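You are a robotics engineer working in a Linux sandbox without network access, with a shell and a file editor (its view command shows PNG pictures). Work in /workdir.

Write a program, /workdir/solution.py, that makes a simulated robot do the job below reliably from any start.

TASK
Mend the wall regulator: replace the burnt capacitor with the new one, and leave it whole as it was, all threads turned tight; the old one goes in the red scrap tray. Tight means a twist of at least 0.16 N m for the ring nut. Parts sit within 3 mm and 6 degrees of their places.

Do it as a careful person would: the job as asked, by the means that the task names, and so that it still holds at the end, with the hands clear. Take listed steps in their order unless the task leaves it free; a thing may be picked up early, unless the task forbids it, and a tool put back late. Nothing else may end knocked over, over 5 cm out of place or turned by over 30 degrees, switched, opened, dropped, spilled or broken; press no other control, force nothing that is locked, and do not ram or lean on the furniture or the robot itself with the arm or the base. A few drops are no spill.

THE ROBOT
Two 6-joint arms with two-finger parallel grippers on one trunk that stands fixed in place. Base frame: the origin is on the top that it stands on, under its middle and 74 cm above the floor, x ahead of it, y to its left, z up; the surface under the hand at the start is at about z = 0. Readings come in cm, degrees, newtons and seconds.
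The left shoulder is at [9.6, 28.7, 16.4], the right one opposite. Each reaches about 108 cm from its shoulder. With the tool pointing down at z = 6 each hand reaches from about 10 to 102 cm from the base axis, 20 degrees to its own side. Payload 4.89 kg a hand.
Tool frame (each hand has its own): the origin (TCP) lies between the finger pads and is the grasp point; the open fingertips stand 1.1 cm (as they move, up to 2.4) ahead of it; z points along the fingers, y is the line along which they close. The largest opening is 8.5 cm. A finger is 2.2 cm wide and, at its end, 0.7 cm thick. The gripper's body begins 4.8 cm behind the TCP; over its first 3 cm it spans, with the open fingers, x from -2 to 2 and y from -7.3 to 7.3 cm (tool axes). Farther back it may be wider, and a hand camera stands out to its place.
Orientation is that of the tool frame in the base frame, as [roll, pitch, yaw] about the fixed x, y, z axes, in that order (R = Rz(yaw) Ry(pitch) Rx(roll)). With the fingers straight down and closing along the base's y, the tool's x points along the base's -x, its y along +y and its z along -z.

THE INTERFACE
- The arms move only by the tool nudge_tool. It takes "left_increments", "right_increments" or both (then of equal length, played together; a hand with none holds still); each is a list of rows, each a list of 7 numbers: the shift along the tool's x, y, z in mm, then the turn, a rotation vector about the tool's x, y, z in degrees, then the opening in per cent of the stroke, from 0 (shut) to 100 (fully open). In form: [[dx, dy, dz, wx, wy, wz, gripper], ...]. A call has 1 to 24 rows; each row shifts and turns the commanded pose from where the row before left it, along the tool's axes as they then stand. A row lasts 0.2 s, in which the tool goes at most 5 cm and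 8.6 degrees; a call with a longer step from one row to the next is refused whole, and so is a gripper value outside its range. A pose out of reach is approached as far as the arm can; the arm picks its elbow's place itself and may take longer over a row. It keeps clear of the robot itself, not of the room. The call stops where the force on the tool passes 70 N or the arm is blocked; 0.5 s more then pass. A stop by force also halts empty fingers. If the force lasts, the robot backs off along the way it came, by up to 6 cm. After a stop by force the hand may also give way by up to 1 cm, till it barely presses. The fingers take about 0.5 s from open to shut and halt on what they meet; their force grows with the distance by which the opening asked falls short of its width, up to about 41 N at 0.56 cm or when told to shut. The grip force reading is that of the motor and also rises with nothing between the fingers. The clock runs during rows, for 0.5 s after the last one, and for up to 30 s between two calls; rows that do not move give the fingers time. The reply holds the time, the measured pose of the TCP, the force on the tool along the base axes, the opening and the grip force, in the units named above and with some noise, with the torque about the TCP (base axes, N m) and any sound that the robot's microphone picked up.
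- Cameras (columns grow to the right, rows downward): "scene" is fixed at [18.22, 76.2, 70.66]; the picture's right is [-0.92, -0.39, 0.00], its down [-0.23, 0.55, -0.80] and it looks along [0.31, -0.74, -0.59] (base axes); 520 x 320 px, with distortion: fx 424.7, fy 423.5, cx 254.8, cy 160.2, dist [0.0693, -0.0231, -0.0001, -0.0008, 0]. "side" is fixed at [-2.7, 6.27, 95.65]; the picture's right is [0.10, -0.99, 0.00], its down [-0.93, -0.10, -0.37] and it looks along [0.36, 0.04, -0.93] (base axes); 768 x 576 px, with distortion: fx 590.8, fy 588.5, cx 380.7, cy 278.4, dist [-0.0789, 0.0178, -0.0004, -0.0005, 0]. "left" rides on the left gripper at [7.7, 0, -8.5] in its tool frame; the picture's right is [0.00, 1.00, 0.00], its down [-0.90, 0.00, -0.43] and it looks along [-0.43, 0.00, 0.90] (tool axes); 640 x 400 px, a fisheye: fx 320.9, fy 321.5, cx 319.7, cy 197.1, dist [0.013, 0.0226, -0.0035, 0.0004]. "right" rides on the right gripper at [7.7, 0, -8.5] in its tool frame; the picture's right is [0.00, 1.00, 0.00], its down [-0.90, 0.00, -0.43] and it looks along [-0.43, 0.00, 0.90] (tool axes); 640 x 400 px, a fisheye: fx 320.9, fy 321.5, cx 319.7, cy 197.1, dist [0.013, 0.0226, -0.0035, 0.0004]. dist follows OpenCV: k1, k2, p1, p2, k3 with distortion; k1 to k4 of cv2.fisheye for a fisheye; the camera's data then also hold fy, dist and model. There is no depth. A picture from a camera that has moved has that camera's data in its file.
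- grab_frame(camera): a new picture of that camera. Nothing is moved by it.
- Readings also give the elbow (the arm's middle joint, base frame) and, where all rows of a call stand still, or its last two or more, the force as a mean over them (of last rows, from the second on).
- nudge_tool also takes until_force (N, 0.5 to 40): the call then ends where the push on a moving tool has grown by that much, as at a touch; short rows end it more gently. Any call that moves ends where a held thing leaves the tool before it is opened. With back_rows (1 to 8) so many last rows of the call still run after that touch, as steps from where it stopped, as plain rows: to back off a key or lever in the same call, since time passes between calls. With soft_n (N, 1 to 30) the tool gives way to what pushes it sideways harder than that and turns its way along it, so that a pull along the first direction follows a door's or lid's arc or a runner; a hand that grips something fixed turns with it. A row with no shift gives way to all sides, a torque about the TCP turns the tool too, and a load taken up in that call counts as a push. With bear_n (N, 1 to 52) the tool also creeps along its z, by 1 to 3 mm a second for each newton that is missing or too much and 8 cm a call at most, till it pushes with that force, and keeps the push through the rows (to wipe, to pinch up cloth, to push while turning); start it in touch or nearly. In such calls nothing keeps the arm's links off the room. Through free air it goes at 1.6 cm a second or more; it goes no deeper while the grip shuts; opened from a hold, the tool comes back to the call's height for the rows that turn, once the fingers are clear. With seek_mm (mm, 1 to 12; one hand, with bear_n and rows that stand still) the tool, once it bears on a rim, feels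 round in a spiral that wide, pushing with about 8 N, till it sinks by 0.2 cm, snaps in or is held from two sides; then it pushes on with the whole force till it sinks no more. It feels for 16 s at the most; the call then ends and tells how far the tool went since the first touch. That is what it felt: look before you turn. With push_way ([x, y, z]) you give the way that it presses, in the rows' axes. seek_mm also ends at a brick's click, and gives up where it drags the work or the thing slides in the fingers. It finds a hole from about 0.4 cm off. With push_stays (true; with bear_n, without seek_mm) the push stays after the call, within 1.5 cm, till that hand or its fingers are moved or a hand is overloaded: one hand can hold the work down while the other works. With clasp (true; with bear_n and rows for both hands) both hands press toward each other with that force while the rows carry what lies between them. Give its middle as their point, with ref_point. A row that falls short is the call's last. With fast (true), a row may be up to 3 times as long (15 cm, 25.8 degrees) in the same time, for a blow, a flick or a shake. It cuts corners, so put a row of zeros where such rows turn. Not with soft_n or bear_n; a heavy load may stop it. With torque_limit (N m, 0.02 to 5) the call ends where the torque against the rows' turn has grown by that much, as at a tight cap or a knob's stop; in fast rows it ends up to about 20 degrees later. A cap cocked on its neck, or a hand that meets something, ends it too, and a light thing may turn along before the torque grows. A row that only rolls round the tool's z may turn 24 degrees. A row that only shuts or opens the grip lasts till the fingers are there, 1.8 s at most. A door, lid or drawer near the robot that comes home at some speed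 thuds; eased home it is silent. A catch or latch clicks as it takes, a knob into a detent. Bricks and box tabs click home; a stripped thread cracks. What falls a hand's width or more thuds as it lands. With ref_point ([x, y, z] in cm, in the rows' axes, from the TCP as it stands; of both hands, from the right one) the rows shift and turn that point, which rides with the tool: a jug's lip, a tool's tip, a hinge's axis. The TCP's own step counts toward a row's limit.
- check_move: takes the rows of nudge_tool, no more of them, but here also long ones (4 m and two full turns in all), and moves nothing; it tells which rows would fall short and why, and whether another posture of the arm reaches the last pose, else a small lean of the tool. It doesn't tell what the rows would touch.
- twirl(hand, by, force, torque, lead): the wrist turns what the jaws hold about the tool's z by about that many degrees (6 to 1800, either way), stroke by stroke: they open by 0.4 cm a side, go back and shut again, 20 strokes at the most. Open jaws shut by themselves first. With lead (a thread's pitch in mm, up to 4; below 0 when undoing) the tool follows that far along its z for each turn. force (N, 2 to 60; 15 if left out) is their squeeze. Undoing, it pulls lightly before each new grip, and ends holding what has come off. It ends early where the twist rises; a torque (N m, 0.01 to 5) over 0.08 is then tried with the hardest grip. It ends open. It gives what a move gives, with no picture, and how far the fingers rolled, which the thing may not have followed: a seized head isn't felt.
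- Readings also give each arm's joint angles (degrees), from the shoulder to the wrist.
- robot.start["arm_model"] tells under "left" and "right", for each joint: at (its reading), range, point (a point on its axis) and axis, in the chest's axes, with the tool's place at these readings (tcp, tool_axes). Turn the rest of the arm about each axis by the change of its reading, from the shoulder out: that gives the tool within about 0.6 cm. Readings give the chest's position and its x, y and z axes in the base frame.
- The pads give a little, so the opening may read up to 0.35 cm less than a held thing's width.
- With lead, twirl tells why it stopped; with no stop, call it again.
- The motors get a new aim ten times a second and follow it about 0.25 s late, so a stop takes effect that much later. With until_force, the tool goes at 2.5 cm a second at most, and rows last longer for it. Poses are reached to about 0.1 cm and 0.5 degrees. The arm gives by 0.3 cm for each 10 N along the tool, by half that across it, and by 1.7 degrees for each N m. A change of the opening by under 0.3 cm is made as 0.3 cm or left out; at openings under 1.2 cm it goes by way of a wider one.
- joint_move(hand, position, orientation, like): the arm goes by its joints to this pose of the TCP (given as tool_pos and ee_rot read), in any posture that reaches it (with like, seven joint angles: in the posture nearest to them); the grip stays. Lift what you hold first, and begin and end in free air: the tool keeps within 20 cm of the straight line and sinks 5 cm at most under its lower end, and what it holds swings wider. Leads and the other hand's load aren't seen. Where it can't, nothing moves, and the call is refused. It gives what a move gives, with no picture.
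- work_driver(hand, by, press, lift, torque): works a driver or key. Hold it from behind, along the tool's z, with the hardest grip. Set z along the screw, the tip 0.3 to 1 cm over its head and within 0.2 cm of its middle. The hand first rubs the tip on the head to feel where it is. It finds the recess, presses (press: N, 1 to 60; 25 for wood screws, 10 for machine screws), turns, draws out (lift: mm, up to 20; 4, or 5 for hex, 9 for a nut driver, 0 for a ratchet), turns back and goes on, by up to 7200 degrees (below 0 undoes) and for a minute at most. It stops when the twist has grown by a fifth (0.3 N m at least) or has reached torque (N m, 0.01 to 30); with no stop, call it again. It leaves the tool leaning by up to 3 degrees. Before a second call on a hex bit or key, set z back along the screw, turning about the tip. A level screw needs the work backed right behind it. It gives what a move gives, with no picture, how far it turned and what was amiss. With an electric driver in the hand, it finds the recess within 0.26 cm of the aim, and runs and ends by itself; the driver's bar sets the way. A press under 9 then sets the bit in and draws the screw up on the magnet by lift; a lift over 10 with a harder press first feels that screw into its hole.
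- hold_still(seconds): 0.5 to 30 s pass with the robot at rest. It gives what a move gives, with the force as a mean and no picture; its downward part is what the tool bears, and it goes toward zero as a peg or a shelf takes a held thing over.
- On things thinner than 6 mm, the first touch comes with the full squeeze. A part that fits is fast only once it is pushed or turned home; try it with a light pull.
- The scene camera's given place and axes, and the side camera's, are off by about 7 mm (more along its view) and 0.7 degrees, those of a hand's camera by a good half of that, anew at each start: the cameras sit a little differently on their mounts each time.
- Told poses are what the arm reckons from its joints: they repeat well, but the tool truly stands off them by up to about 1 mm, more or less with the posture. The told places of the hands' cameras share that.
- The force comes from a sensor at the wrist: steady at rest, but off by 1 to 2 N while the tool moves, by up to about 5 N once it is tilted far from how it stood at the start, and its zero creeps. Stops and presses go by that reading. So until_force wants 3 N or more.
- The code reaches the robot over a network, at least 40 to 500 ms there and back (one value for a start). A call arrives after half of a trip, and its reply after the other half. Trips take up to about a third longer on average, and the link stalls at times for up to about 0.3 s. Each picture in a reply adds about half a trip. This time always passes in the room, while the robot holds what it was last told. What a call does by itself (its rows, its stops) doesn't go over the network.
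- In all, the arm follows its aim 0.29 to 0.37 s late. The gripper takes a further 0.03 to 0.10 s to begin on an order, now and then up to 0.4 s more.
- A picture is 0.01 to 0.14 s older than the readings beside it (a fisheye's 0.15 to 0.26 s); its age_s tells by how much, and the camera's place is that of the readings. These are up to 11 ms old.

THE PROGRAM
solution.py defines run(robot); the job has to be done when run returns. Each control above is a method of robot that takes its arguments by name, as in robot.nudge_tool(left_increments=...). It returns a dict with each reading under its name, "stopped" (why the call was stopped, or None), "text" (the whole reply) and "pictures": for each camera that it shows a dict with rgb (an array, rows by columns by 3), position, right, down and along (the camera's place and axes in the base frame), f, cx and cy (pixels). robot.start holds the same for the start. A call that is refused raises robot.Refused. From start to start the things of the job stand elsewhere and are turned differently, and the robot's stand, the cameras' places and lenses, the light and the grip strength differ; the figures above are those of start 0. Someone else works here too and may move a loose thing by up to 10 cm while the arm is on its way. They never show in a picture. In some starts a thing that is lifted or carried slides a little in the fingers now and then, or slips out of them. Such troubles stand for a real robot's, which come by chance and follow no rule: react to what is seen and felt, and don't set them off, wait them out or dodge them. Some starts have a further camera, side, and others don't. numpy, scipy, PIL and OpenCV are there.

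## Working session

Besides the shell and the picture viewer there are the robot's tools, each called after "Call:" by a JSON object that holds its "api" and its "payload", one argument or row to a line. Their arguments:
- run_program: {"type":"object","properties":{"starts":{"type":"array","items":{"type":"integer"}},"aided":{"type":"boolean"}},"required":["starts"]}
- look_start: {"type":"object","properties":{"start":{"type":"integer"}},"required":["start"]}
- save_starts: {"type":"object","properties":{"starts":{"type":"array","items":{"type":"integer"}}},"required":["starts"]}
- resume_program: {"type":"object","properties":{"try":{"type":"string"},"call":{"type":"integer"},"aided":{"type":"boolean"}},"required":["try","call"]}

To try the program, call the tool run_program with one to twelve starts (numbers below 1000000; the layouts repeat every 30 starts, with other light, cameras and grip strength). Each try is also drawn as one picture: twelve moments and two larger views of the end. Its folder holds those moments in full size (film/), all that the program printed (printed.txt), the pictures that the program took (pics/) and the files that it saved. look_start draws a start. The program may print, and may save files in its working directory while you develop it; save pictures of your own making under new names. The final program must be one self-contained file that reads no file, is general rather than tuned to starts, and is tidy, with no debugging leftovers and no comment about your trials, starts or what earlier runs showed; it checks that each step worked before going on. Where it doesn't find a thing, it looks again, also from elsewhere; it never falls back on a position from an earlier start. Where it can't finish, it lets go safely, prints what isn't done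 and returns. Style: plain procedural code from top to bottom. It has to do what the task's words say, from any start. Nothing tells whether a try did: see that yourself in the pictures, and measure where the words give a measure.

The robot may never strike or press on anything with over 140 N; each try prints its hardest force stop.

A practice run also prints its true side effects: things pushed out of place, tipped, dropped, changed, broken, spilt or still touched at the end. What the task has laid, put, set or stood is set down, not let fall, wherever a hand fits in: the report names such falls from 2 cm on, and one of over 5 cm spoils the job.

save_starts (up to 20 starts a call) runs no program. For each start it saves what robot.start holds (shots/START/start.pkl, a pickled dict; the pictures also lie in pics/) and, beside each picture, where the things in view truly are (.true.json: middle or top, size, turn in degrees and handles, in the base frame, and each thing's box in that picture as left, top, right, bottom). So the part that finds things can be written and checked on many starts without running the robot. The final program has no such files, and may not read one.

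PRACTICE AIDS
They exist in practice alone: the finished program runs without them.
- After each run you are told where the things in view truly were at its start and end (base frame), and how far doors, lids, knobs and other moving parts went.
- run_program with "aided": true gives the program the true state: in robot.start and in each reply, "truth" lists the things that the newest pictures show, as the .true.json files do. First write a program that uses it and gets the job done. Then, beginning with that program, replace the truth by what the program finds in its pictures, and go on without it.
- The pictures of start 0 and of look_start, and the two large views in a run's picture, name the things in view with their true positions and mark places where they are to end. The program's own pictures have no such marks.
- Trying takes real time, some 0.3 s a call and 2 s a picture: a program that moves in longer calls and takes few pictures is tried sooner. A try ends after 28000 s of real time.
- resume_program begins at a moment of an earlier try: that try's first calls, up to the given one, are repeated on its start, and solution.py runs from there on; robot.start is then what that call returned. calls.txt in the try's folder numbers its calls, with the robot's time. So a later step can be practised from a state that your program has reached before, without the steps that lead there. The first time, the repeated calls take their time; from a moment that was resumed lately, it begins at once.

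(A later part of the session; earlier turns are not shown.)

View /workdir/v/a.png

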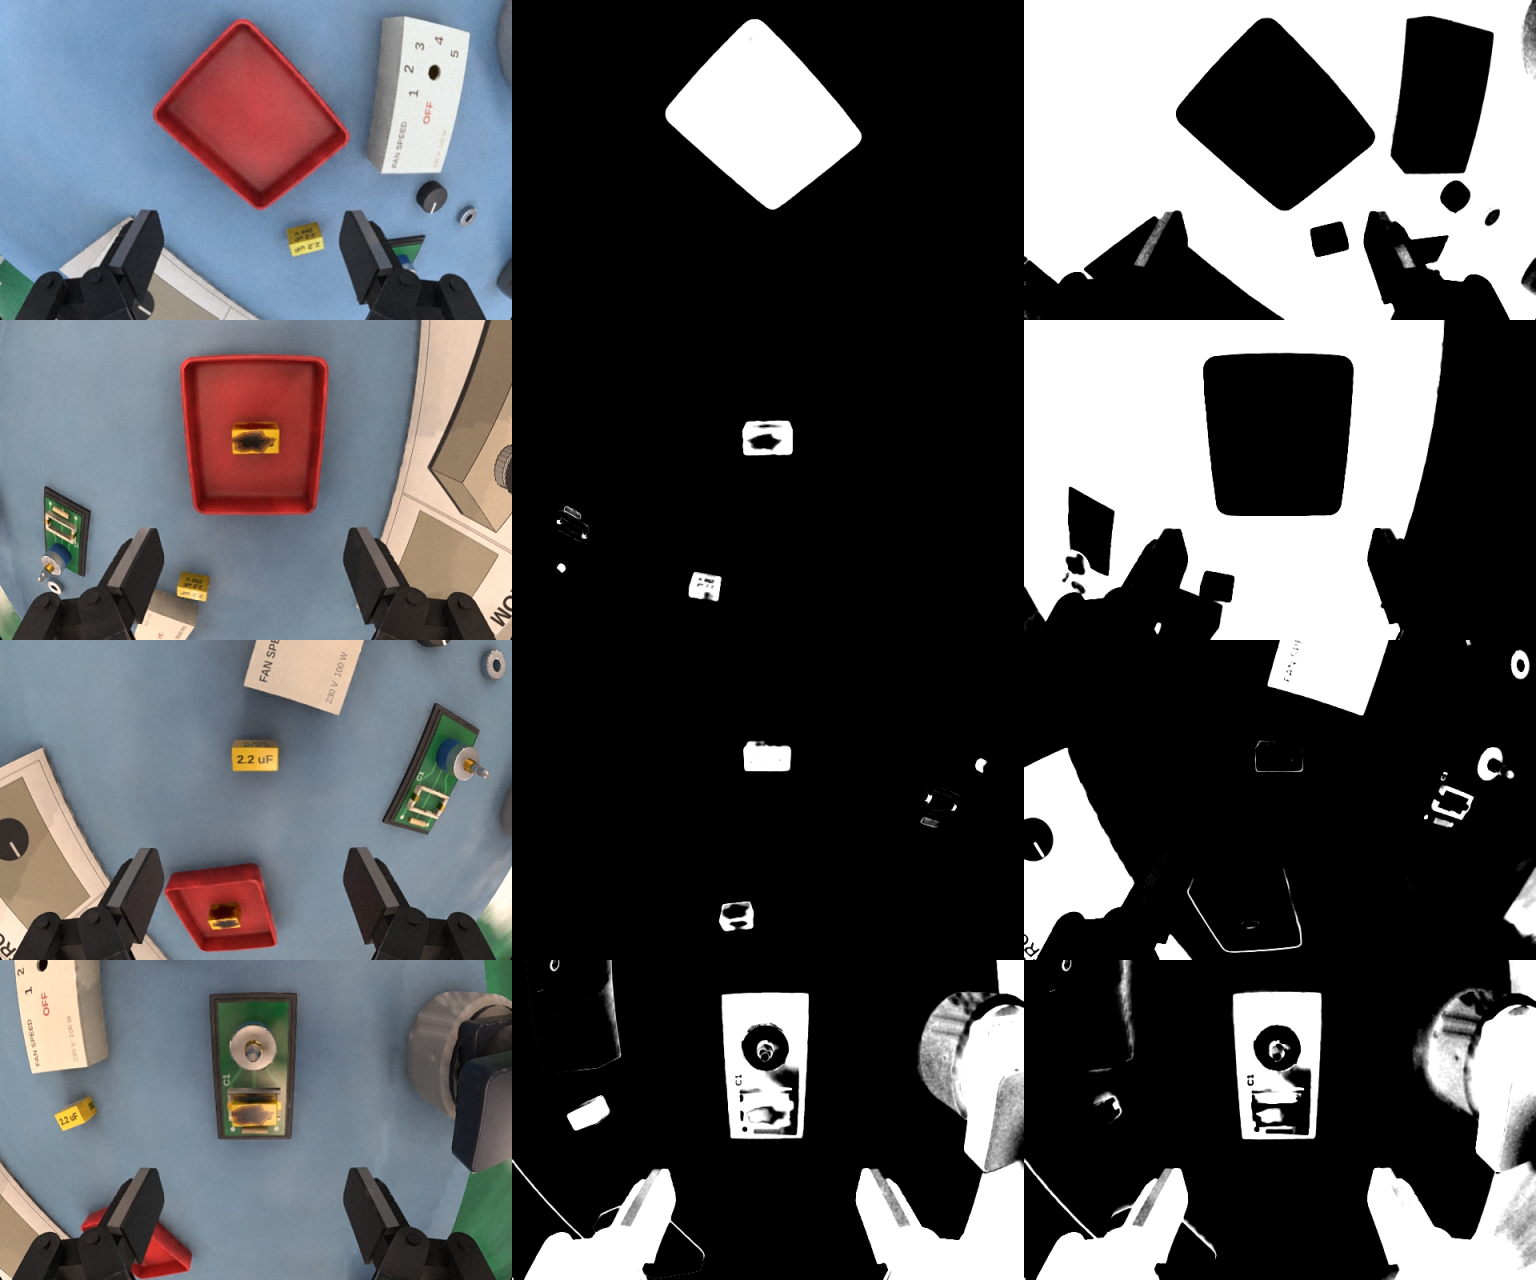

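```bash
cd /workdir && ls && wc -l src/* && cat src/a_head.py
```

```text
crop.py
dry.py
exp.py
kin.py
kinfit.py
lay.py
lg.sh
lib0.py
m.py
mont.py
mont2.py
pics
runs
shots
solution.py
src
start0
summ.py
tv.py
v
vv.py
  398 src/a_head.py
  140 src/b_vision.py
  176 src/c_plan.py
  372 src/d_steps.py
   18 src/h_log.py
   33 src/h_truth.py
   59 src/x_probe.py
 1196 total
"""Mend the wall regulator: exchange its burnt capacitor and leave it whole.

Lengths are in cm and angles in degrees, in the robot's base frame.
A thing's place is (x, y, z of its underside, yaw); the regulator's yaw points from its middle
to its shaft. A hand's pose is (x, y, z, yaw, tilt): the hand's camera lies towards the yaw,
the fingers close across it, and the tilt leans the hand's body over to the camera's side.
"""
import cv2
import numpy as np
from scipy import ndimage, optimize
from scipy.spatial.transform import Rotation

UP = np.array([0.0, 0.0, 1.0])
SIDE = {"left": 1, "right": -1}
OTHER = {"left": "right", "right": "left"}
REST = {hand: np.array([46.0, 28.6 * side, 46, 180, 0]) for hand, side in SIDE.items()}
OVERVIEW = {"left": np.array([31.0, 20, 35, 180, -25]), "right": np.array([31.0, -10, 35, 180, -25])}
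HOVER = 10.5      # at this height of the TCP the fingers clear everything that lies on the bench
STROKE = 8.53     # the jaws' full opening

SIZE = {"regulator": (11.1, 5.9, 3.5), "cover": (11.1, 5.9, 3.1), "tray": (11.0, 9.0, 2.5),
        "knob": (3.0, 3.0, 1.6), "nut": (2.6, 2.6, 0.9),
        "new capacitor": (1.6, 3.0, 2.2), "burnt capacitor": (1.6, 3.0, 2.2)}
# Where a part sits in the regulator: how far along it from its middle, and how high.
SEAT = {"knob": (2.2, 4.6), "nut": (2.2, 3.5), "cover": (0.0, 0.4),
        "new capacitor": (-2.2, 0.8), "burnt capacitor": (-2.2, 0.8)}
# How far above a thing's underside the fingertips end when they hold it.
TIP_HEIGHT = {"regulator": 1.5, "cover": 1.5, "knob": 0.3, "nut": 0.25,
              "new capacitor": 1.1, "burnt capacitor": 1.1}
SHAFT_TOP = 5.6
THREAD_LENGTH = 0.9
THREAD_PITCH = 0.15
SWING = 84        # the hand rolls this far to either side in one stroke on the nut
TIGHT = 0.28      # N m on the ring nut

CELL = 0.5        # the bench map's cell
CORNER = np.array([-4.0, -50.0])
GRID = CORNER + CELL * np.stack(np.mgrid[0:140, 0:210], axis=-1)

job = {}          # the robot, its last reading, the bench map, the hands' roles, the regulator's own place
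places = {}       # where each loose thing lies
fitted = set()    # the parts that are in the regulator now
aims = {}         # the TCP and the tool axes that each hand was last told
jaws = {}         # the opening that each hand was last told
held = {}         # the thing that each hand carries
mounts = {}       # corrections to the hand cameras' told places


class Mishap(Exception):
    """A step did not work; it can be tried again."""


# ---------------------------------------------------------------- geometry

def wrap(angle, period=360):
    return (angle + period / 2) % period - period / 2


def turned(points, yaw):
    """Points turned about the vertical."""
    cos, sin = np.cos(np.radians(yaw)), np.sin(np.radians(yaw))
    points = np.array(points, float)
    points[..., :2] = points[..., :2] @ np.array([[cos, sin], [-sin, cos]])
    return points


def along(place, distance, height):
    """The place that lies so far along a thing from its middle, at this height."""
    return np.array([*(place[:2] + turned([distance, 0], place[3])), height, place[3]])


def seat_of(part):
    return along(places["regulator"], *SEAT[part])


def at_height(pose, height):
    return np.array([pose[0], pose[1], height, *pose[3:]])


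def gap_to(name, points):
    """How far points of the bench are from a thing's footprint."""
    local = turned(np.asarray(points)[..., :2] - places[name][:2], -places[name][3])
    return np.linalg.norm(np.maximum(np.abs(local) - np.array(SIZE[name][:2]) / 2, 0), axis=-1)


def top_of(name):
    if name == "regulator":
        return SEAT["knob"][1] + SIZE["knob"][2] if "knob" in fitted else SHAFT_TOP
    return places[name][2] + SIZE[name][2]


def cells(points):
    """Index into the bench map for these points."""
    index = np.rint((np.asarray(points)[..., :2] - CORNER) / CELL).astype(int)
    index = np.clip(index, 0, np.array(GRID.shape[:2]) - 1)
    return index[..., 0], index[..., 1]


def room_without(name):
    """Map of the distance to the nearest thing on the bench other than this one."""
    room = ndimage.distance_transform_edt(job["bare"]) * CELL
    for other in places:
        if other != name:
            room = np.minimum(room, gap_to(other, GRID))
    return room


def tool_axes(pose):
    cos, sin = np.cos(np.radians(pose[3:5])), np.sin(np.radians(pose[3:5]))
    return np.array([[cos[0] * cos[1], sin[0], -cos[0] * sin[1]],
                     [sin[0] * cos[1], -cos[0], -sin[0] * sin[1]],
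                     [-sin[1], 0, -cos[1]]])


def tip_reach(width):
    """How far the fingertips stand ahead of the TCP at this opening."""
    return np.interp(width, [2.6, 3.0, 5.9, STROKE], [2.4, 2.37, 1.93, 1.1])


def grasp_width(name, turn):
    return SIZE[name][1 if turn % 180 == 0 else 0]


def grasp_pose(name, place, turn, tilt):
    """The pose that holds a thing at this place, the hand turned against it and tilted so."""
    pose = np.array([0.0, 0.0, 0.0, place[3] + turn, tilt])
    lean = np.radians(abs(tilt))
    pads = max(TIP_HEIGHT[name] + 0.6, 0.2 + 0.6 * np.cos(lean) + 1.1 * np.sin(lean))
    pose[:3] = place[:3] + pads * UP - (tip_reach(grasp_width(name, turn)) - 0.6) * tool_axes(pose)[:, 2]
    return pose


def steadying_pose(place, part):
    """The pose that pinches the regulator from its far end while the other hand works on a part."""
    return np.array([*along(place, 1.2 if part == "knob" else -3.6, 2.7)[:3], place[3] + 180, 38])


# ---------------------------------------------------------------- the arms' shape and their ways

# Balls that cover a hand, in its tool axes: fingers, knuckles, camera, palm and the last link.
HAND_BALLS = np.array([[0, 3.5, 0, 1.8], [0, -3.5, 0, 1.8], [0, 4.5, -6, 2.8], [0, -4.5, -6, 2.8],
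                       [7.7, 0, -8.5, 2.5], [0, 0, -8.5, 3.8], [0, 0, -13, 4.0], [0, 0, -18.5, 4.0],
                       [0, 0, -24.2, 4.5]])
MAST_BALLS = np.array([[0, 0, 1, 6.5], [0, 0, 6, 6.5]] + [[0, 0, z, 2.8] for z in range(12, 70, 3)])


def arm_heading(hand, pose):
    """The direction of the arm's plane, and the distance from its foot to its wrist."""
    reach = (pose[:3] - 24.2 * tool_axes(pose)[:, 2])[:2] - [6, 42 * SIDE[hand]]
    span = np.hypot(*reach)
    return np.degrees(np.arctan2(reach[1], reach[0]) + SIDE[hand] * np.arcsin(min(1, 13.4 / span))), span


def arm_shape(hand, pose):
    """Balls (x, y, z, radius) over the arm from its fingers to its foot, and how far its joints can still go."""
    axes = tool_axes(pose)
    heading, span = arm_heading(hand, pose)
    ahead, across = turned([[1, 0, 0], [0, 1, 0]], heading)
    inward = -SIDE[hand] * across
    balls = np.column_stack([pose[:3] + HAND_BALLS[:, :3] @ axes.T, HAND_BALLS[:, 3]])
    back = np.cross(across, axes[:, 2])
    back /= np.linalg.norm(back)
    wrist = balls[-1, :3] + 10 * back
    forearm = wrist - 12.7 * inward
    hip = np.array([6, 42 * SIDE[hand], 16.4])
    out, rise = (forearm - hip) @ ahead, forearm[2] - hip[2]
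    length = np.hypot(out, rise)
    slope = np.arctan2(rise, out) + np.arccos(np.clip((42.5 ** 2 + length ** 2 - 39.2 ** 2) / (85 * length), -1, 1))
    upper = 42.5 * (np.cos(slope) * ahead + np.sin(slope) * UP)
    links = [[*wrist, 4.5]]
    links += [[*(forearm + share * (hip + upper - forearm)), 4.5] for share in (0, 0.2, 0.4, 0.6, 0.8, 1)]
    links += [[*(hip + 13.8 * inward + share * upper), radius]
              for share, radius in ((1, 6.5), (0.8, 6), (0.6, 6), (0.4, 7), (0.2, 8.5), (0, 9.5))]
    links += [[*hip, 9.5], [*(hip - 12 * UP), 9.5]]
    roll = np.degrees(np.arccos(np.clip(back @ axes[:, 0], -1, 1)))
    return np.vstack([balls, links]), min(span - 18, length - 15.8, 79 - length, (168 - roll) / 3)


def gaps(balls, others):
    return np.linalg.norm(balls[:, None, :3] - others[:, :3], axis=2) - balls[:, 3:] - others[:, 3]


def clearance(hand, pose, partner, hands_meet=False):
    """The least room that the arm has to its limits, the robot, the other arm's balls and tall things."""
    balls, slack = arm_shape(hand, pose)
    between = gaps(balls[:-2], partner)
    if hands_meet:
        between[:8, :8] = np.inf
    front = balls[:13]
    layer = np.clip(np.rint(front[:, 2]).astype(int), 0, job["tall"].shape[2] - 1)
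    tall = job["tall"][(*cells(front), layer)] - front[:, 3] - 1.2
    return min(slack, between.min(), tall.min(), 62 - front[:, 0].max(),
               gaps(balls[:7], balls[-5:]).min(), gaps(balls[:-3], MAST_BALLS).min())


def partner_of(hand):
    """The other arm's balls: where it steadies the regulator, else at rest."""
    other = OTHER[hand]
    return arm_shape(other, pose_of(other) if job["steadying"] == other else REST[other])[0]


def unwound(hand, pose):
    """The pose with its yaw counted from the last joint's stop, so that turning never crosses the stop."""
    heading = arm_heading(hand, pose)[0]
    return np.array([*pose[:3], heading + (pose[3] - heading) % 360, pose[4]])


def subdivide(corners, step, turn=8):
    """Poses along straight legs, at most so far and so many degrees apart."""
    poses = []
    for start, end in zip(corners, corners[1:]):
        count = np.ceil(max(np.linalg.norm(end[:3] - start[:3]) / step, np.linalg.norm(end[3:] - start[3:]) / turn))
        poses += [start + (end - start) * share for share in np.arange(1, count + 1) / max(count, 1)]
    return poses


def route(hand, start, goal, floor):
    """Corners of the clearest simple way that keeps the TCP above the floor, and its clearance."""
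    partner = arm_shape(OTHER[hand], pose_of(OTHER[hand]))[0]
    start, goal = unwound(hand, start), unwound(hand, goal)
    first, last = at_height(start, max(start[2], floor)), at_height(goal, max(goal[2], floor))
    top = max(first[2], last[2])
    ways = [[first, last], [at_height(first, top), at_height(last, top)]]
    for height in (min(first[2], last[2]), top, max(top, 35)):
        for x, y in ((first[0], first[1]), (last[0], last[1]), (24, 0), (20, 8), (20, -8), (32, 12), (32, -12)):
            middle = [np.array([x, y, height, *pose[3:]]) for pose in (first, last)]
            ways.append([first, at_height(first, max(first[2], height)), *middle,
                         at_height(last, max(last[2], height)), last])
    best, lowest_cost = None, np.inf
    for way in ways:
        way, least, cost = [start, *way, goal], np.inf, 0.0
        for pose in subdivide(way, 3, 15):
            room = clearance(hand, pose, partner)
            least, cost = min(least, room), cost + max(0.0, 0.2 - room) ** 2
            if cost >= lowest_cost:
                break
        else:
            best, lowest_cost = (way, least), cost - 0.02
    return best


# ---------------------------------------------------------------- moving

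def reading(hand, name):
    return job["reading"][f"{hand}_{name}"]


def measured(hand):
    axes = Rotation.from_euler("xyz", reading(hand, "ee_rot"), degrees=True).as_matrix()
    return np.array(reading(hand, "tool_pos"), float), axes


def pose_of(hand):
    tcp, axes = measured(hand)
    angles = np.degrees([np.arctan2(axes[0, 1], -axes[1, 1]), np.arctan2(-axes[2, 0], -axes[2, 2])])
    return unwound(hand, np.array([*tcp, *angles]))


def row(hand, shift=(0, 0, 0), turn=(0, 0, 0)):
    return [float(value) for value in (*np.multiply(shift, 10), *turn, min(100, 100 * jaws[hand] / STROKE))]


def rows_through(hand, poses):
    tcp, axes = aims[hand]
    rows = []
    for pose in poses:
        turn = Rotation.from_matrix(axes.T @ tool_axes(pose)).as_rotvec(degrees=True)
        rows.append(row(hand, axes.T @ (pose[:3] - tcp), turn))
        tcp, axes = pose[:3], tool_axes(pose)
    return rows


def within_reach(hand, corners):
    """Whether the robot itself finds every leg of this way possible."""
    rows = rows_through(hand, subdivide(corners, 100, 90))
    return len(rows) <= 24 and "fall short" not in job["robot"].check_move(**{hand + "_increments": rows})["text"]


def follow_aim(hand, rows, cut_short):
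    """Keep track of the commanded pose, which the arm follows only to within its joints' friction."""
    tcp, axes = aims[hand]
    for step in np.array(rows):
        tcp, axes = tcp + axes @ step[:3] / 10, axes @ Rotation.from_rotvec(step[3:6], degrees=True).as_matrix()
    real_tcp, real_axes = measured(hand)
    lag, twist = real_tcp - tcp, Rotation.from_matrix(axes.T @ real_axes).as_rotvec(degrees=True)
    if cut_short or np.linalg.norm(lag) > 0.3 or np.linalg.norm(twist) > 2:
        share = 1
    else:
        share = 0.3 if np.linalg.norm(tcp - aims[hand][0]) > 2 else 0
    aims[hand] = tcp + share * lag, axes @ Rotation.from_rotvec(share * twist, degrees=True).as_matrix()


def nudge(hand, rows, **options):
    """Play rows. Returns the reply; a lost load or an unforeseen stop is a mishap."""
    reply = job["reading"]
    for batch in (rows[first:first + 24] for first in range(0, len(rows), 24)):
        reply = job["reading"] = job["robot"].nudge_tool(**{hand + "_increments": batch}, **options)
        follow_aim(hand, batch, reply["stopped"] or "bear_n" in options)
        if hand in held and ("left the tool" in reply["text"] or reading(hand, "gripper_width") < 1):
            name = held.pop(hand)
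            places[name] = np.array([*pose_of(hand)[:2], 0, pose_of(hand)[3] - job["grasp"][0]])
            raise Mishap(f"the {name} slipped out of the {hand} hand")
        if "out of reach" in reply["text"] or (reply["stopped"] and not options):
            raise Mishap(f"the {hand} hand fell short: {reply['stopped'] or 'out of reach'}")
        if reply["stopped"]:
            break
    return reply


def glide(hand, corners, step=4.5, settle=0, **options):
    poses = subdivide([pose_of(hand)] + [unwound(hand, corner) for corner in corners], step)
    return nudge(hand, rows_through(hand, poses) + [row(hand)] * settle, **options)


def feel_down(hand, goal, gentle=0.0):
    """Go to the goal, its last stretch more slowly; stop and return True at a touch."""
    above = at_height(goal, min(goal[2] + gentle, max(pose_of(hand)[2], goal[2])))
    poses = subdivide([pose_of(hand), unwound(hand, above)], 1.0, 4)
    poses += subdivide([unwound(hand, above), unwound(hand, goal)], 0.2)
    return bool(nudge(hand, rows_through(hand, poses), until_force=5)["stopped"])


def set_jaws(hand, width):
    jaws[hand] = min(width, STROKE)
    nudge(hand, [row(hand)])
    return reading(hand, "gripper_width")


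def rest(hand):
    if np.linalg.norm(pose_of(hand)[:3] - REST[hand][:3]) > 1:
        glide(hand, route(hand, pose_of(hand), REST[hand], HOVER)[0][1:])


def make_way_for(hand):
    if job["steadying"] != OTHER[hand]:
        rest(OTHER[hand])


def travel(hand, goal, settle=0):
    """Move the empty hand over everything to a pose in free air."""
    make_way_for(hand)
    way, room = route(hand, pose_of(hand), goal, HOVER)
    if room < -2:
        raise Mishap(f"there is no clear way for the {hand} hand")
    glide(hand, way[1:], settle=settle)


def close_on(hand, pose, width, what, spare=1.6):
    """Bring the open fingers down round something of this width and shut them on it."""
    jaws[hand] = min(width + spare, STROKE)
    travel(hand, at_height(pose, max(HOVER, pose[2] + 2)))
    if feel_down(hand, pose) and pose_of(hand)[2] > pose[2] + 0.3:
        raise Mishap(f"the fingers met something above the {what}")
    if abs(set_jaws(hand, 0) - width) > 0.35:
        raise Mishap(f"the fingers did not close on the {what}")


def let_go(hand, spare=1.6):
    """Open the fingers a little and draw them straight up."""
    held.pop(hand, None)
    if jaws[hand] == 0:
        set_jaws(hand, reading(hand, "gripper_width") + spare)
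    if job["steadying"] == hand:
        job["steadying"] = None
    if pose_of(hand)[2] < HOVER - 0.5:
        glide(hand, [at_height(pose_of(hand), HOVER)], step=2)


def carry(hand, goal, above=0.8):
    """Carry the held thing to just above the goal, no higher than the things on the way ask for."""
    name = held[hand]
    flat = grasp_pose(name, np.zeros(4), *job["grasp"])[2]
    start = pose_of(hand)
    way = route(hand, at_height(start, flat + 1), at_height(goal, flat + 1), flat + 1)[0]
    poses = np.array([way[0]] + subdivide(way, 1.5))
    radius = max(np.hypot(*SIZE[name][:2]) / 2, grasp_width(name, job["grasp"][0]) / 2 + 1.5)
    floor = np.full(len(poses), flat + 0.8)
    for other in places:
        over = gap_to(other, poses) < radius + 2.5 + abs(goal[4]) / 15
        floor[over] = np.maximum(floor[over], flat + top_of(other) + 0.8)
    poses[:, 2] = np.maximum(poses[:, 2], floor)
    poses[0, 2], poses[-1, 2] = max(poses[0, 2], start[2] + 0.8), max(poses[-1, 2], goal[2] + above)
    glide(hand, [at_height(start, poses[0, 2])], step=1.5, until_force=12)
    if pose_of(hand)[2] < poses[0, 2] - 0.5:
        raise Mishap(f"the {name} does not come free")
    glide(hand, poses[1:], step=2)


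def set_down(hand, place):
    """Carry the held thing to a place, lower it till it stands, and let go."""
    name = held[hand]
    goal = grasp_pose(name, place, *job["grasp"])
    carry(hand, goal)
    if not feel_down(hand, at_height(goal, goal[2] - 0.5), gentle=1.2):
        feel_down(hand, at_height(goal, goal[2] - 1.5), gentle=1.0)
    places[name] = np.array(place, float)
    let_go(hand)
```

```bash
cd /workdir && cat src/b_vision.py src/c_plan.py
```

```text
# ---------------------------------------------------------------- seeing

def ramp(values, low, high):
    return np.clip((values - low) / (high - low), 0, 1)


def read_colours(rgb):
    """For each kind of colour: how much of it a pixel has, and a picture that is high inside its edges."""
    rgb = cv2.GaussianBlur(rgb.astype(np.float32), (0, 0), 0.8) + 4
    pixels = rgb[::4, ::4].reshape(-1, 3)
    pixels = pixels[pixels[:, 2] >= np.percentile(pixels[:, 2], 30)]
    blueness = pixels[:, 2] / pixels[:, 0]
    shades = rgb / np.median(pixels[blueness >= np.percentile(blueness, 40)], axis=0)
    red, green, blue = cv2.split(shades)
    bench = ramp(shades.max(2) / shades.min(2), 1.42, 1.25) * ramp(blue, 0.4, 0.55)
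    yellow = ramp(np.minimum(red, green) / blue, 1.45, 1.75) * ramp(red, 0.6, 0.9)
    scarlet = ramp(red / green, 1.9, 2.5)
    pale = ramp(red / blue, 1.15, 1.35) * ramp(red, 0.85, 1.15) * (1 - yellow) * (1 - scarlet)
    return {"bench": (bench, bench),
            "pale": (pale, red),
            "dark": (ramp(blue, 0.72, 0.55) * ramp(red, 1.15, 0.95) * (1 - scarlet), -blue),
            "board": ((1 - bench) * (1 - pale) * (1 - scarlet), -blue),
            "yellow": (yellow, np.minimum(red, green) - blue),
            "red": (scarlet, red - green)}


def take_view(hand):
    picture = job["robot"].grab_frame(camera=hand)["pictures"][hand]
    return {"hand": hand, "picture": picture, **read_colours(picture["rgb"])}


def camera_of(view):
    """The place and the axes of the camera that took a view, with the correction of its mount."""
    picture, mount = view["picture"], mounts.get(view["hand"], np.zeros(6))
    axes = np.column_stack([picture["right"], picture["down"], picture["along"]])
    return picture["position"] + axes @ mount[:3], axes @ Rotation.from_rotvec(mount[3:], degrees=True).as_matrix()


def pixels_of(view, points):
    picture = view["picture"]
    position, axes = camera_of(view)
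    local = (points - position) @ axes
    radius = np.hypot(local[..., :1], local[..., 1:2]) + 1e-9
    angle = np.arctan2(radius, local[..., 2:])
    bent = angle * np.polyval([*picture["dist"][::-1], 1], angle ** 2)
    return local[..., :2] * bent / radius * [picture["f"], picture["fy"]] + [picture["cx"], picture["cy"]]


def sample(image, pixels, outside=np.nan):
    return ndimage.map_coordinates(image, [pixels[..., 1], pixels[..., 0]], order=1, cval=outside)


def on_level(points, height):
    return np.concatenate([points, np.full((*points.shape[:-1], 1), height)], axis=-1)


def rim_of(size):
    """Points round a footprint, and the outward direction at each. A square size stands for a disc."""
    if size[0] == size[1]:
        outward = np.array([turned([1, 0, 0], angle) for angle in range(0, 360, 8)])
        return outward * size[0] / 2, outward
    points, outward = [], []
    for yaw in range(0, 360, 90):
        depth, length = size[:2] if yaw % 180 == 0 else size[1::-1]
        shares = np.linspace(-0.42, 0.42, int(6 + 2 * length))
        points += [turned([depth / 2, share * length, 0], yaw) for share in shares]
        outward += [turned([1, 0, 0], yaw)] * len(shares)
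    return np.array(points), np.array(outward)


def outline_pixels(view, rim, place, scale=1.0):
    return pixels_of(view, place[:3] + turned(rim * [scale, scale, 1], place[3]))


def trace_edges(view, colour, size, place, scale, reach):
    """Look for a thing's outline within reach of where it should be.

    Returns the outline's points on the thing, the pixels where their edges are, and the edges' normals."""
    rim, outward = rim_of(size)
    towards_camera = turned(camera_of(view)[0] - place[:3], -place[3])
    side_shows = np.sum(outward * (towards_camera - rim), axis=1) > 0
    rim[:, 2] = size[2] if colour == "pale" else np.where(side_shows, 0, size[2])
    pixels = outline_pixels(view, rim, place, scale)
    tangents = outline_pixels(view, rim + 0.01 * turned(outward, 90), place, scale) - pixels
    per_cm = 100 * np.median(np.linalg.norm(tangents, axis=1))
    normals = tangents[:, ::-1] * [-1, 1] / np.linalg.norm(tangents, axis=1, keepdims=True)
    steps = np.linspace(-1, 1, 41) * max(2.5, reach * per_cm)
    probes = pixels[:, None] + steps[:, None] * normals[:, None]
    fall = np.nan_to_num(sample(view[colour][1], probes - normals[:, None])
                         - sample(view[colour][1], probes + normals[:, None]))
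    best = np.argmax(fall * np.exp(-(steps / steps[-1]) ** 2), axis=1)
    peak = np.maximum(fall - 0.7 * fall[np.arange(len(best)), best, None], 0) * (np.abs(steps - steps[best, None]) < 2.5)
    sharp = fall[np.arange(len(best)), best] > 0.08
    offsets = peak[sharp] @ steps / peak[sharp].sum(axis=1)
    return rim[sharp], pixels[sharp] + offsets[:, None] * normals[sharp], normals[sharp]


def edge_errors(view, edges, place, scale=1.0):
    rim, found, normals = edges
    return np.sum((outline_pixels(view, rim, place, scale) - found) * normals, axis=1)


def fit_outline(view, colour, size, place):
    """Fit a thing's outline to a view. Returns its place, its scale and the share of the outline that was seen."""
    def placed(values):
        return np.array([values[0], values[1], place[2], values[2]])

    def errors(values):
        return [*edge_errors(view, edges, placed(values), values[3]), 30 * (values[3] - 1), 0.01 * (values[2] - place[3])]

    values = np.array([place[0], place[1], place[3], 1.0])
    for reach in (0.35 + size[0] / 20, 0.3, 0.12):
        edges = trace_edges(view, colour, size, placed(values), values[3], reach)
        if len(edges[0]) < 12:
            return place, 1.0, 0.0
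        values = optimize.least_squares(errors, values, loss="cauchy", f_scale=1 + 4 * reach, x_scale=[1, 1, 20, 0.3]).x
    support = np.sum(np.abs(errors(values)[:-2]) < 1.3) / len(rim_of(size)[0])
    return placed(values), values[3], support


def likely_places(view, colour, size, level, allowed):
    """Rough places where a patch of this colour and size stands out from what lies round it."""
    fine = CORNER + CELL / 2 * np.stack(np.mgrid[0:2 * GRID.shape[0], 0:2 * GRID.shape[1]], axis=-1)
    height = level + size[2] * (1 if colour == "pale" else 0.6)
    plan = sample(view[colour][0], pixels_of(view, on_level(fine, height)), 0.0)
    half = int((max(size[:2]) * 0.6 + 1.5) * 2 / CELL)
    offsets = np.stack(np.mgrid[-half:half + 1, -half:half + 1], axis=-1) * CELL / 2
    yaws = [0] if size[0] == size[1] else range(0, 180, 10)
    scores = []
    for yaw in yaws:
        beyond = np.max(np.abs(turned(offsets, -yaw)) - np.array(size[:2]) / 2, axis=-1)
        if size[0] == size[1]:
            beyond = np.linalg.norm(offsets, axis=-1) - size[0] / 2
        inner, outer = beyond < -0.05, (beyond > 0.2) & (beyond < 1.0)
        scores.append(cv2.filter2D(plan, -1, inner / inner.sum() - outer / outer.sum(), borderType=cv2.BORDER_CONSTANT))
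    score = np.max(scores, axis=0) * allowed[cells(fine)]
    peaks = np.argwhere((score > 0.2) & (score == ndimage.maximum_filter(score, 7)))
    return [(score[i, j], np.array([*fine[i, j], level, yaws[np.argmax([layer[i, j] for layer in scores])]]))
            for i, j in sorted(peaks, key=lambda peak: -score[tuple(peak)])[:4]]

# ---------------------------------------------------------------- looking for things

def viewpoints(hand, place, yaw, heights):
    """Poses from which the hand's camera shows a place, the handiest first."""
    partner = partner_of(hand)
    for height in heights:
        for turn in (0, 30, -30, 60, -60, 90, -90, 130, -130, 180):
            for back, aside in ((2.5, 0), (6, 0), (3, 5), (3, -5), (-2, 0)):
                pose = np.array([*(place[:2] - turned([back, aside], yaw + turn)), height, yaw + turn, 0])
                if clearance(hand, pose, partner) > 0.3:
                    yield pose


def view_from(hand, poses):
    """A picture from the first of these poses that the hand can get to, or None."""
    make_way_for(hand)
    jaws[hand] = STROKE
    for _, pose in zip(range(12), poses):
        way, room = route(hand, pose_of(hand), pose, HOVER)
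        if room > -0.5 and within_reach(hand, way):
            glide(hand, way[1:], settle=2)
            return take_view(hand)
    return None


def look(hand, name, yaw):
    """Find a thing from close by. Where it is not seen, look from other sides and from high above."""
    misses, seen = 0, True
    for _ in range(8):
        if not seen and misses % 3 == 2:
            seen = any(notice(view, name) for view in overview())
        aim, height = places[name].copy(), HOVER if seen else 20
        view = view_from(hand, viewpoints(hand, aim, yaw + (0, 100, -100)[misses % 3], (height, height + 6, height + 13)))
        seen = view is not None and notice(view, name)
        if seen and height == HOVER and np.linalg.norm(places[name][:2] - aim[:2]) < 3:
            return view
        misses += not seen
    raise Mishap(f"the {name} is not to be seen")


def overview():
    """Pictures of the whole bench, one from each hand that is free."""
    views = [view_from(hand, [OVERVIEW[hand]]) for hand in SIDE if job["steadying"] != hand]
    return [view for view in views if view]


def survey():
    """Raise the hands, find the regulator, the new capacitor and the tray, and map the bench."""
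    for hand in sorted(SIDE, key=lambda hand: abs(pose_of(hand)[1])):
        glide(hand, [at_height(pose_of(hand), REST[hand][2]), REST[hand]])
    views = overview()
    wanted = ("regulator", "tray", "new capacitor")
    for x, y in ((24, 5), (36, 5), (26, -16), (30, 22), (None, None)):
        for name in wanted:
            for view in views:
                if name not in places:
                    notice(view, name)
        missing = [name for name in wanted if name not in places]
        if not missing:
            return map_bench(views)
        if x is not None:
            view = view_from("left" if y > 0 else "right", [np.array([x, y, 31.0, 180, -25])])
            views += [view] if view else []
    raise Mishap("not found on the bench: " + ", ".join(missing))


def calibrate(hand):
    """Correct the told place of a hand's camera from pictures of the regulator from several sides."""
    views = [look(hand, "regulator", places["regulator"][3])]
    for turn, height in ((-100, HOVER), (-45, 17), (45, 14), (100, HOVER)):
        place = places["regulator"]
        views.append(view_from(hand, viewpoints(hand, place, place[3] + turn, (height, height + 5))))
    fit_mount([view for view in views if view])


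# ---------------------------------------------------------------- choosing places and grasps

def needs_room(name):
    """Discs (how far along the thing, radius) that a thing and the fingers round it take up."""
    return ((-3, 5.2), (0, 6), (3, 5.2)) if name in ("regulator", "cover") else ((0, 5.5),)


def free_places(name, yaws, near):
    """Places on the bare bench with room for a thing, the nearest first."""
    room = room_without(name)
    points = GRID[::3, ::3].reshape(-1, 2)
    found = []
    for yaw in yaws:
        spare = np.min([room[cells(points + turned([shift, 0], yaw))] - radius for shift, radius in needs_room(name)], 0)
        found += [[x, y, 0, yaw] for x, y in points[(spare > 0) & (points[:, 0] > 10)]]
    found = np.array(found).reshape(-1, 4)
    cost = np.linalg.norm(found[:, :2] - near[:2], axis=1) + np.abs(wrap(found[:, 3] - near[3])) / 20
    return found[np.argsort(cost)]


def fingers_fit(name, pose, width):
    """Whether the open fingers come down clear of all other things."""
    across = tool_axes(pose)[:, 1] * (width / 2 + 1.2)
    middle = pose[:3] + tool_axes(pose)[:, 2] * tip_reach(width)
    tips = np.array([middle + across, middle - across])
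    return all(gap_to(other, tips).min() > 1.2 or gap_to(other, middle) == 0 or top_of(other) < middle[2]
               for other in places if other != name)


def plan_grasp(name, source, targets, hands, tilts=(0,), turns=None):
    """A hand, a grasp (turn, tilt) and the first of the targets to which these can bring a thing."""
    if turns is None:
        turns = range(0, 360, 30 if name in ("knob", "nut") else 180 if name in ("regulator", "cover") else 90)
    options = []
    for hand in hands:
        partner = partner_of(hand)
        for turn in turns:
            for tilt in tilts:
                pick = grasp_pose(name, source, turn, tilt)
                room = min(clearance(hand, pose, partner, True) for pose in (pick, at_height(pick, HOVER)))
                if room < -1.5 or (name not in fitted and not fingers_fit(name, pick, grasp_width(name, turn))):
                    continue
                best = -np.inf
                for rank, target in enumerate(targets[:150]):
                    put = grasp_pose(name, target, turn, tilt)
                    both = min(room, *(clearance(hand, pose, partner) for pose in (put, at_height(put, HOVER))))
                    if both > best + 0.3 and both > -1.5:
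                        best = both
                        swing = sum(abs(unwound(hand, a)[3] - unwound(hand, b)[3])
                                    for a, b in ((pose_of(hand), pick), (pick, put)))
                        cost = -3 * min(both, 1.5) + abs(tilt) / 10 + swing / 120 + rank / 50 + hands.index(hand)
                        options.append((cost, hand, (turn, tilt), target, pick, put))
                    if both >= min(room, 1.5):
                        break
    for _, hand, grasp, target, pick, put in sorted(options, key=lambda option: option[0])[:12]:
        make_way_for(hand)
        there = route(hand, pose_of(hand), pick, HOVER)[0]
        onward = route(hand, pick, put, max(pick[2], put[2]) + 1)[0]
        if within_reach(hand, there + onward[1:]):
            return hand, grasp, target
    return None


def site_room(place):
    """The least clearance of both arms over the two-handed work on a regulator at this place."""
    holder = "left" if wrap(place[3]) < 0 else "right"
    worker = OTHER[holder]
    nut = along(place, *SEAT["nut"])
    work = [("knob", grasp_pose("knob", along(place, *SEAT["knob"]), 0, 20))]
    work += [("nut", grasp_pose("nut", nut, turn, 0)) for turn in (0, -84, 84)]
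    least = np.inf
    for part, pose in work:
        hold = steadying_pose(place, part)
        if part == "nut" and abs(wrap(pose[3] - place[3]) - unwound(worker, pose)[3]
                                 + unwound(worker, work[1][1])[3]) > 1:
            return -np.inf
        for height in (0, 9):
            least = min(least, clearance(holder, at_height(hold, hold[2] + height), arm_shape(worker, pose)[0], True),
                        clearance(worker, at_height(pose, pose[2] + height), arm_shape(holder, hold)[0], True))
            if least < 0:
                return least
    return least


def is_work_site(place, spare):
    room = room_without("regulator")
    free = min(room[cells(along(place, shift, 0))] - radius for shift, radius in needs_room("regulator"))
    return free > spare - 2 and site_room(place) > spare


def work_sites():
    """Places where both hands can work on the regulator, the nearest first."""
    good, tight = [], []
    for place in free_places("regulator", [*range(-135, -44, 15), *range(45, 136, 15)], places["regulator"]):
        if 16 < place[0] < 46 and abs(place[1]) < 26 and len(good) < 25:
            spare = site_room(place)
            if spare > 0.8:
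                (good if spare > 2 else tight).append(place)
    return good + tight
```

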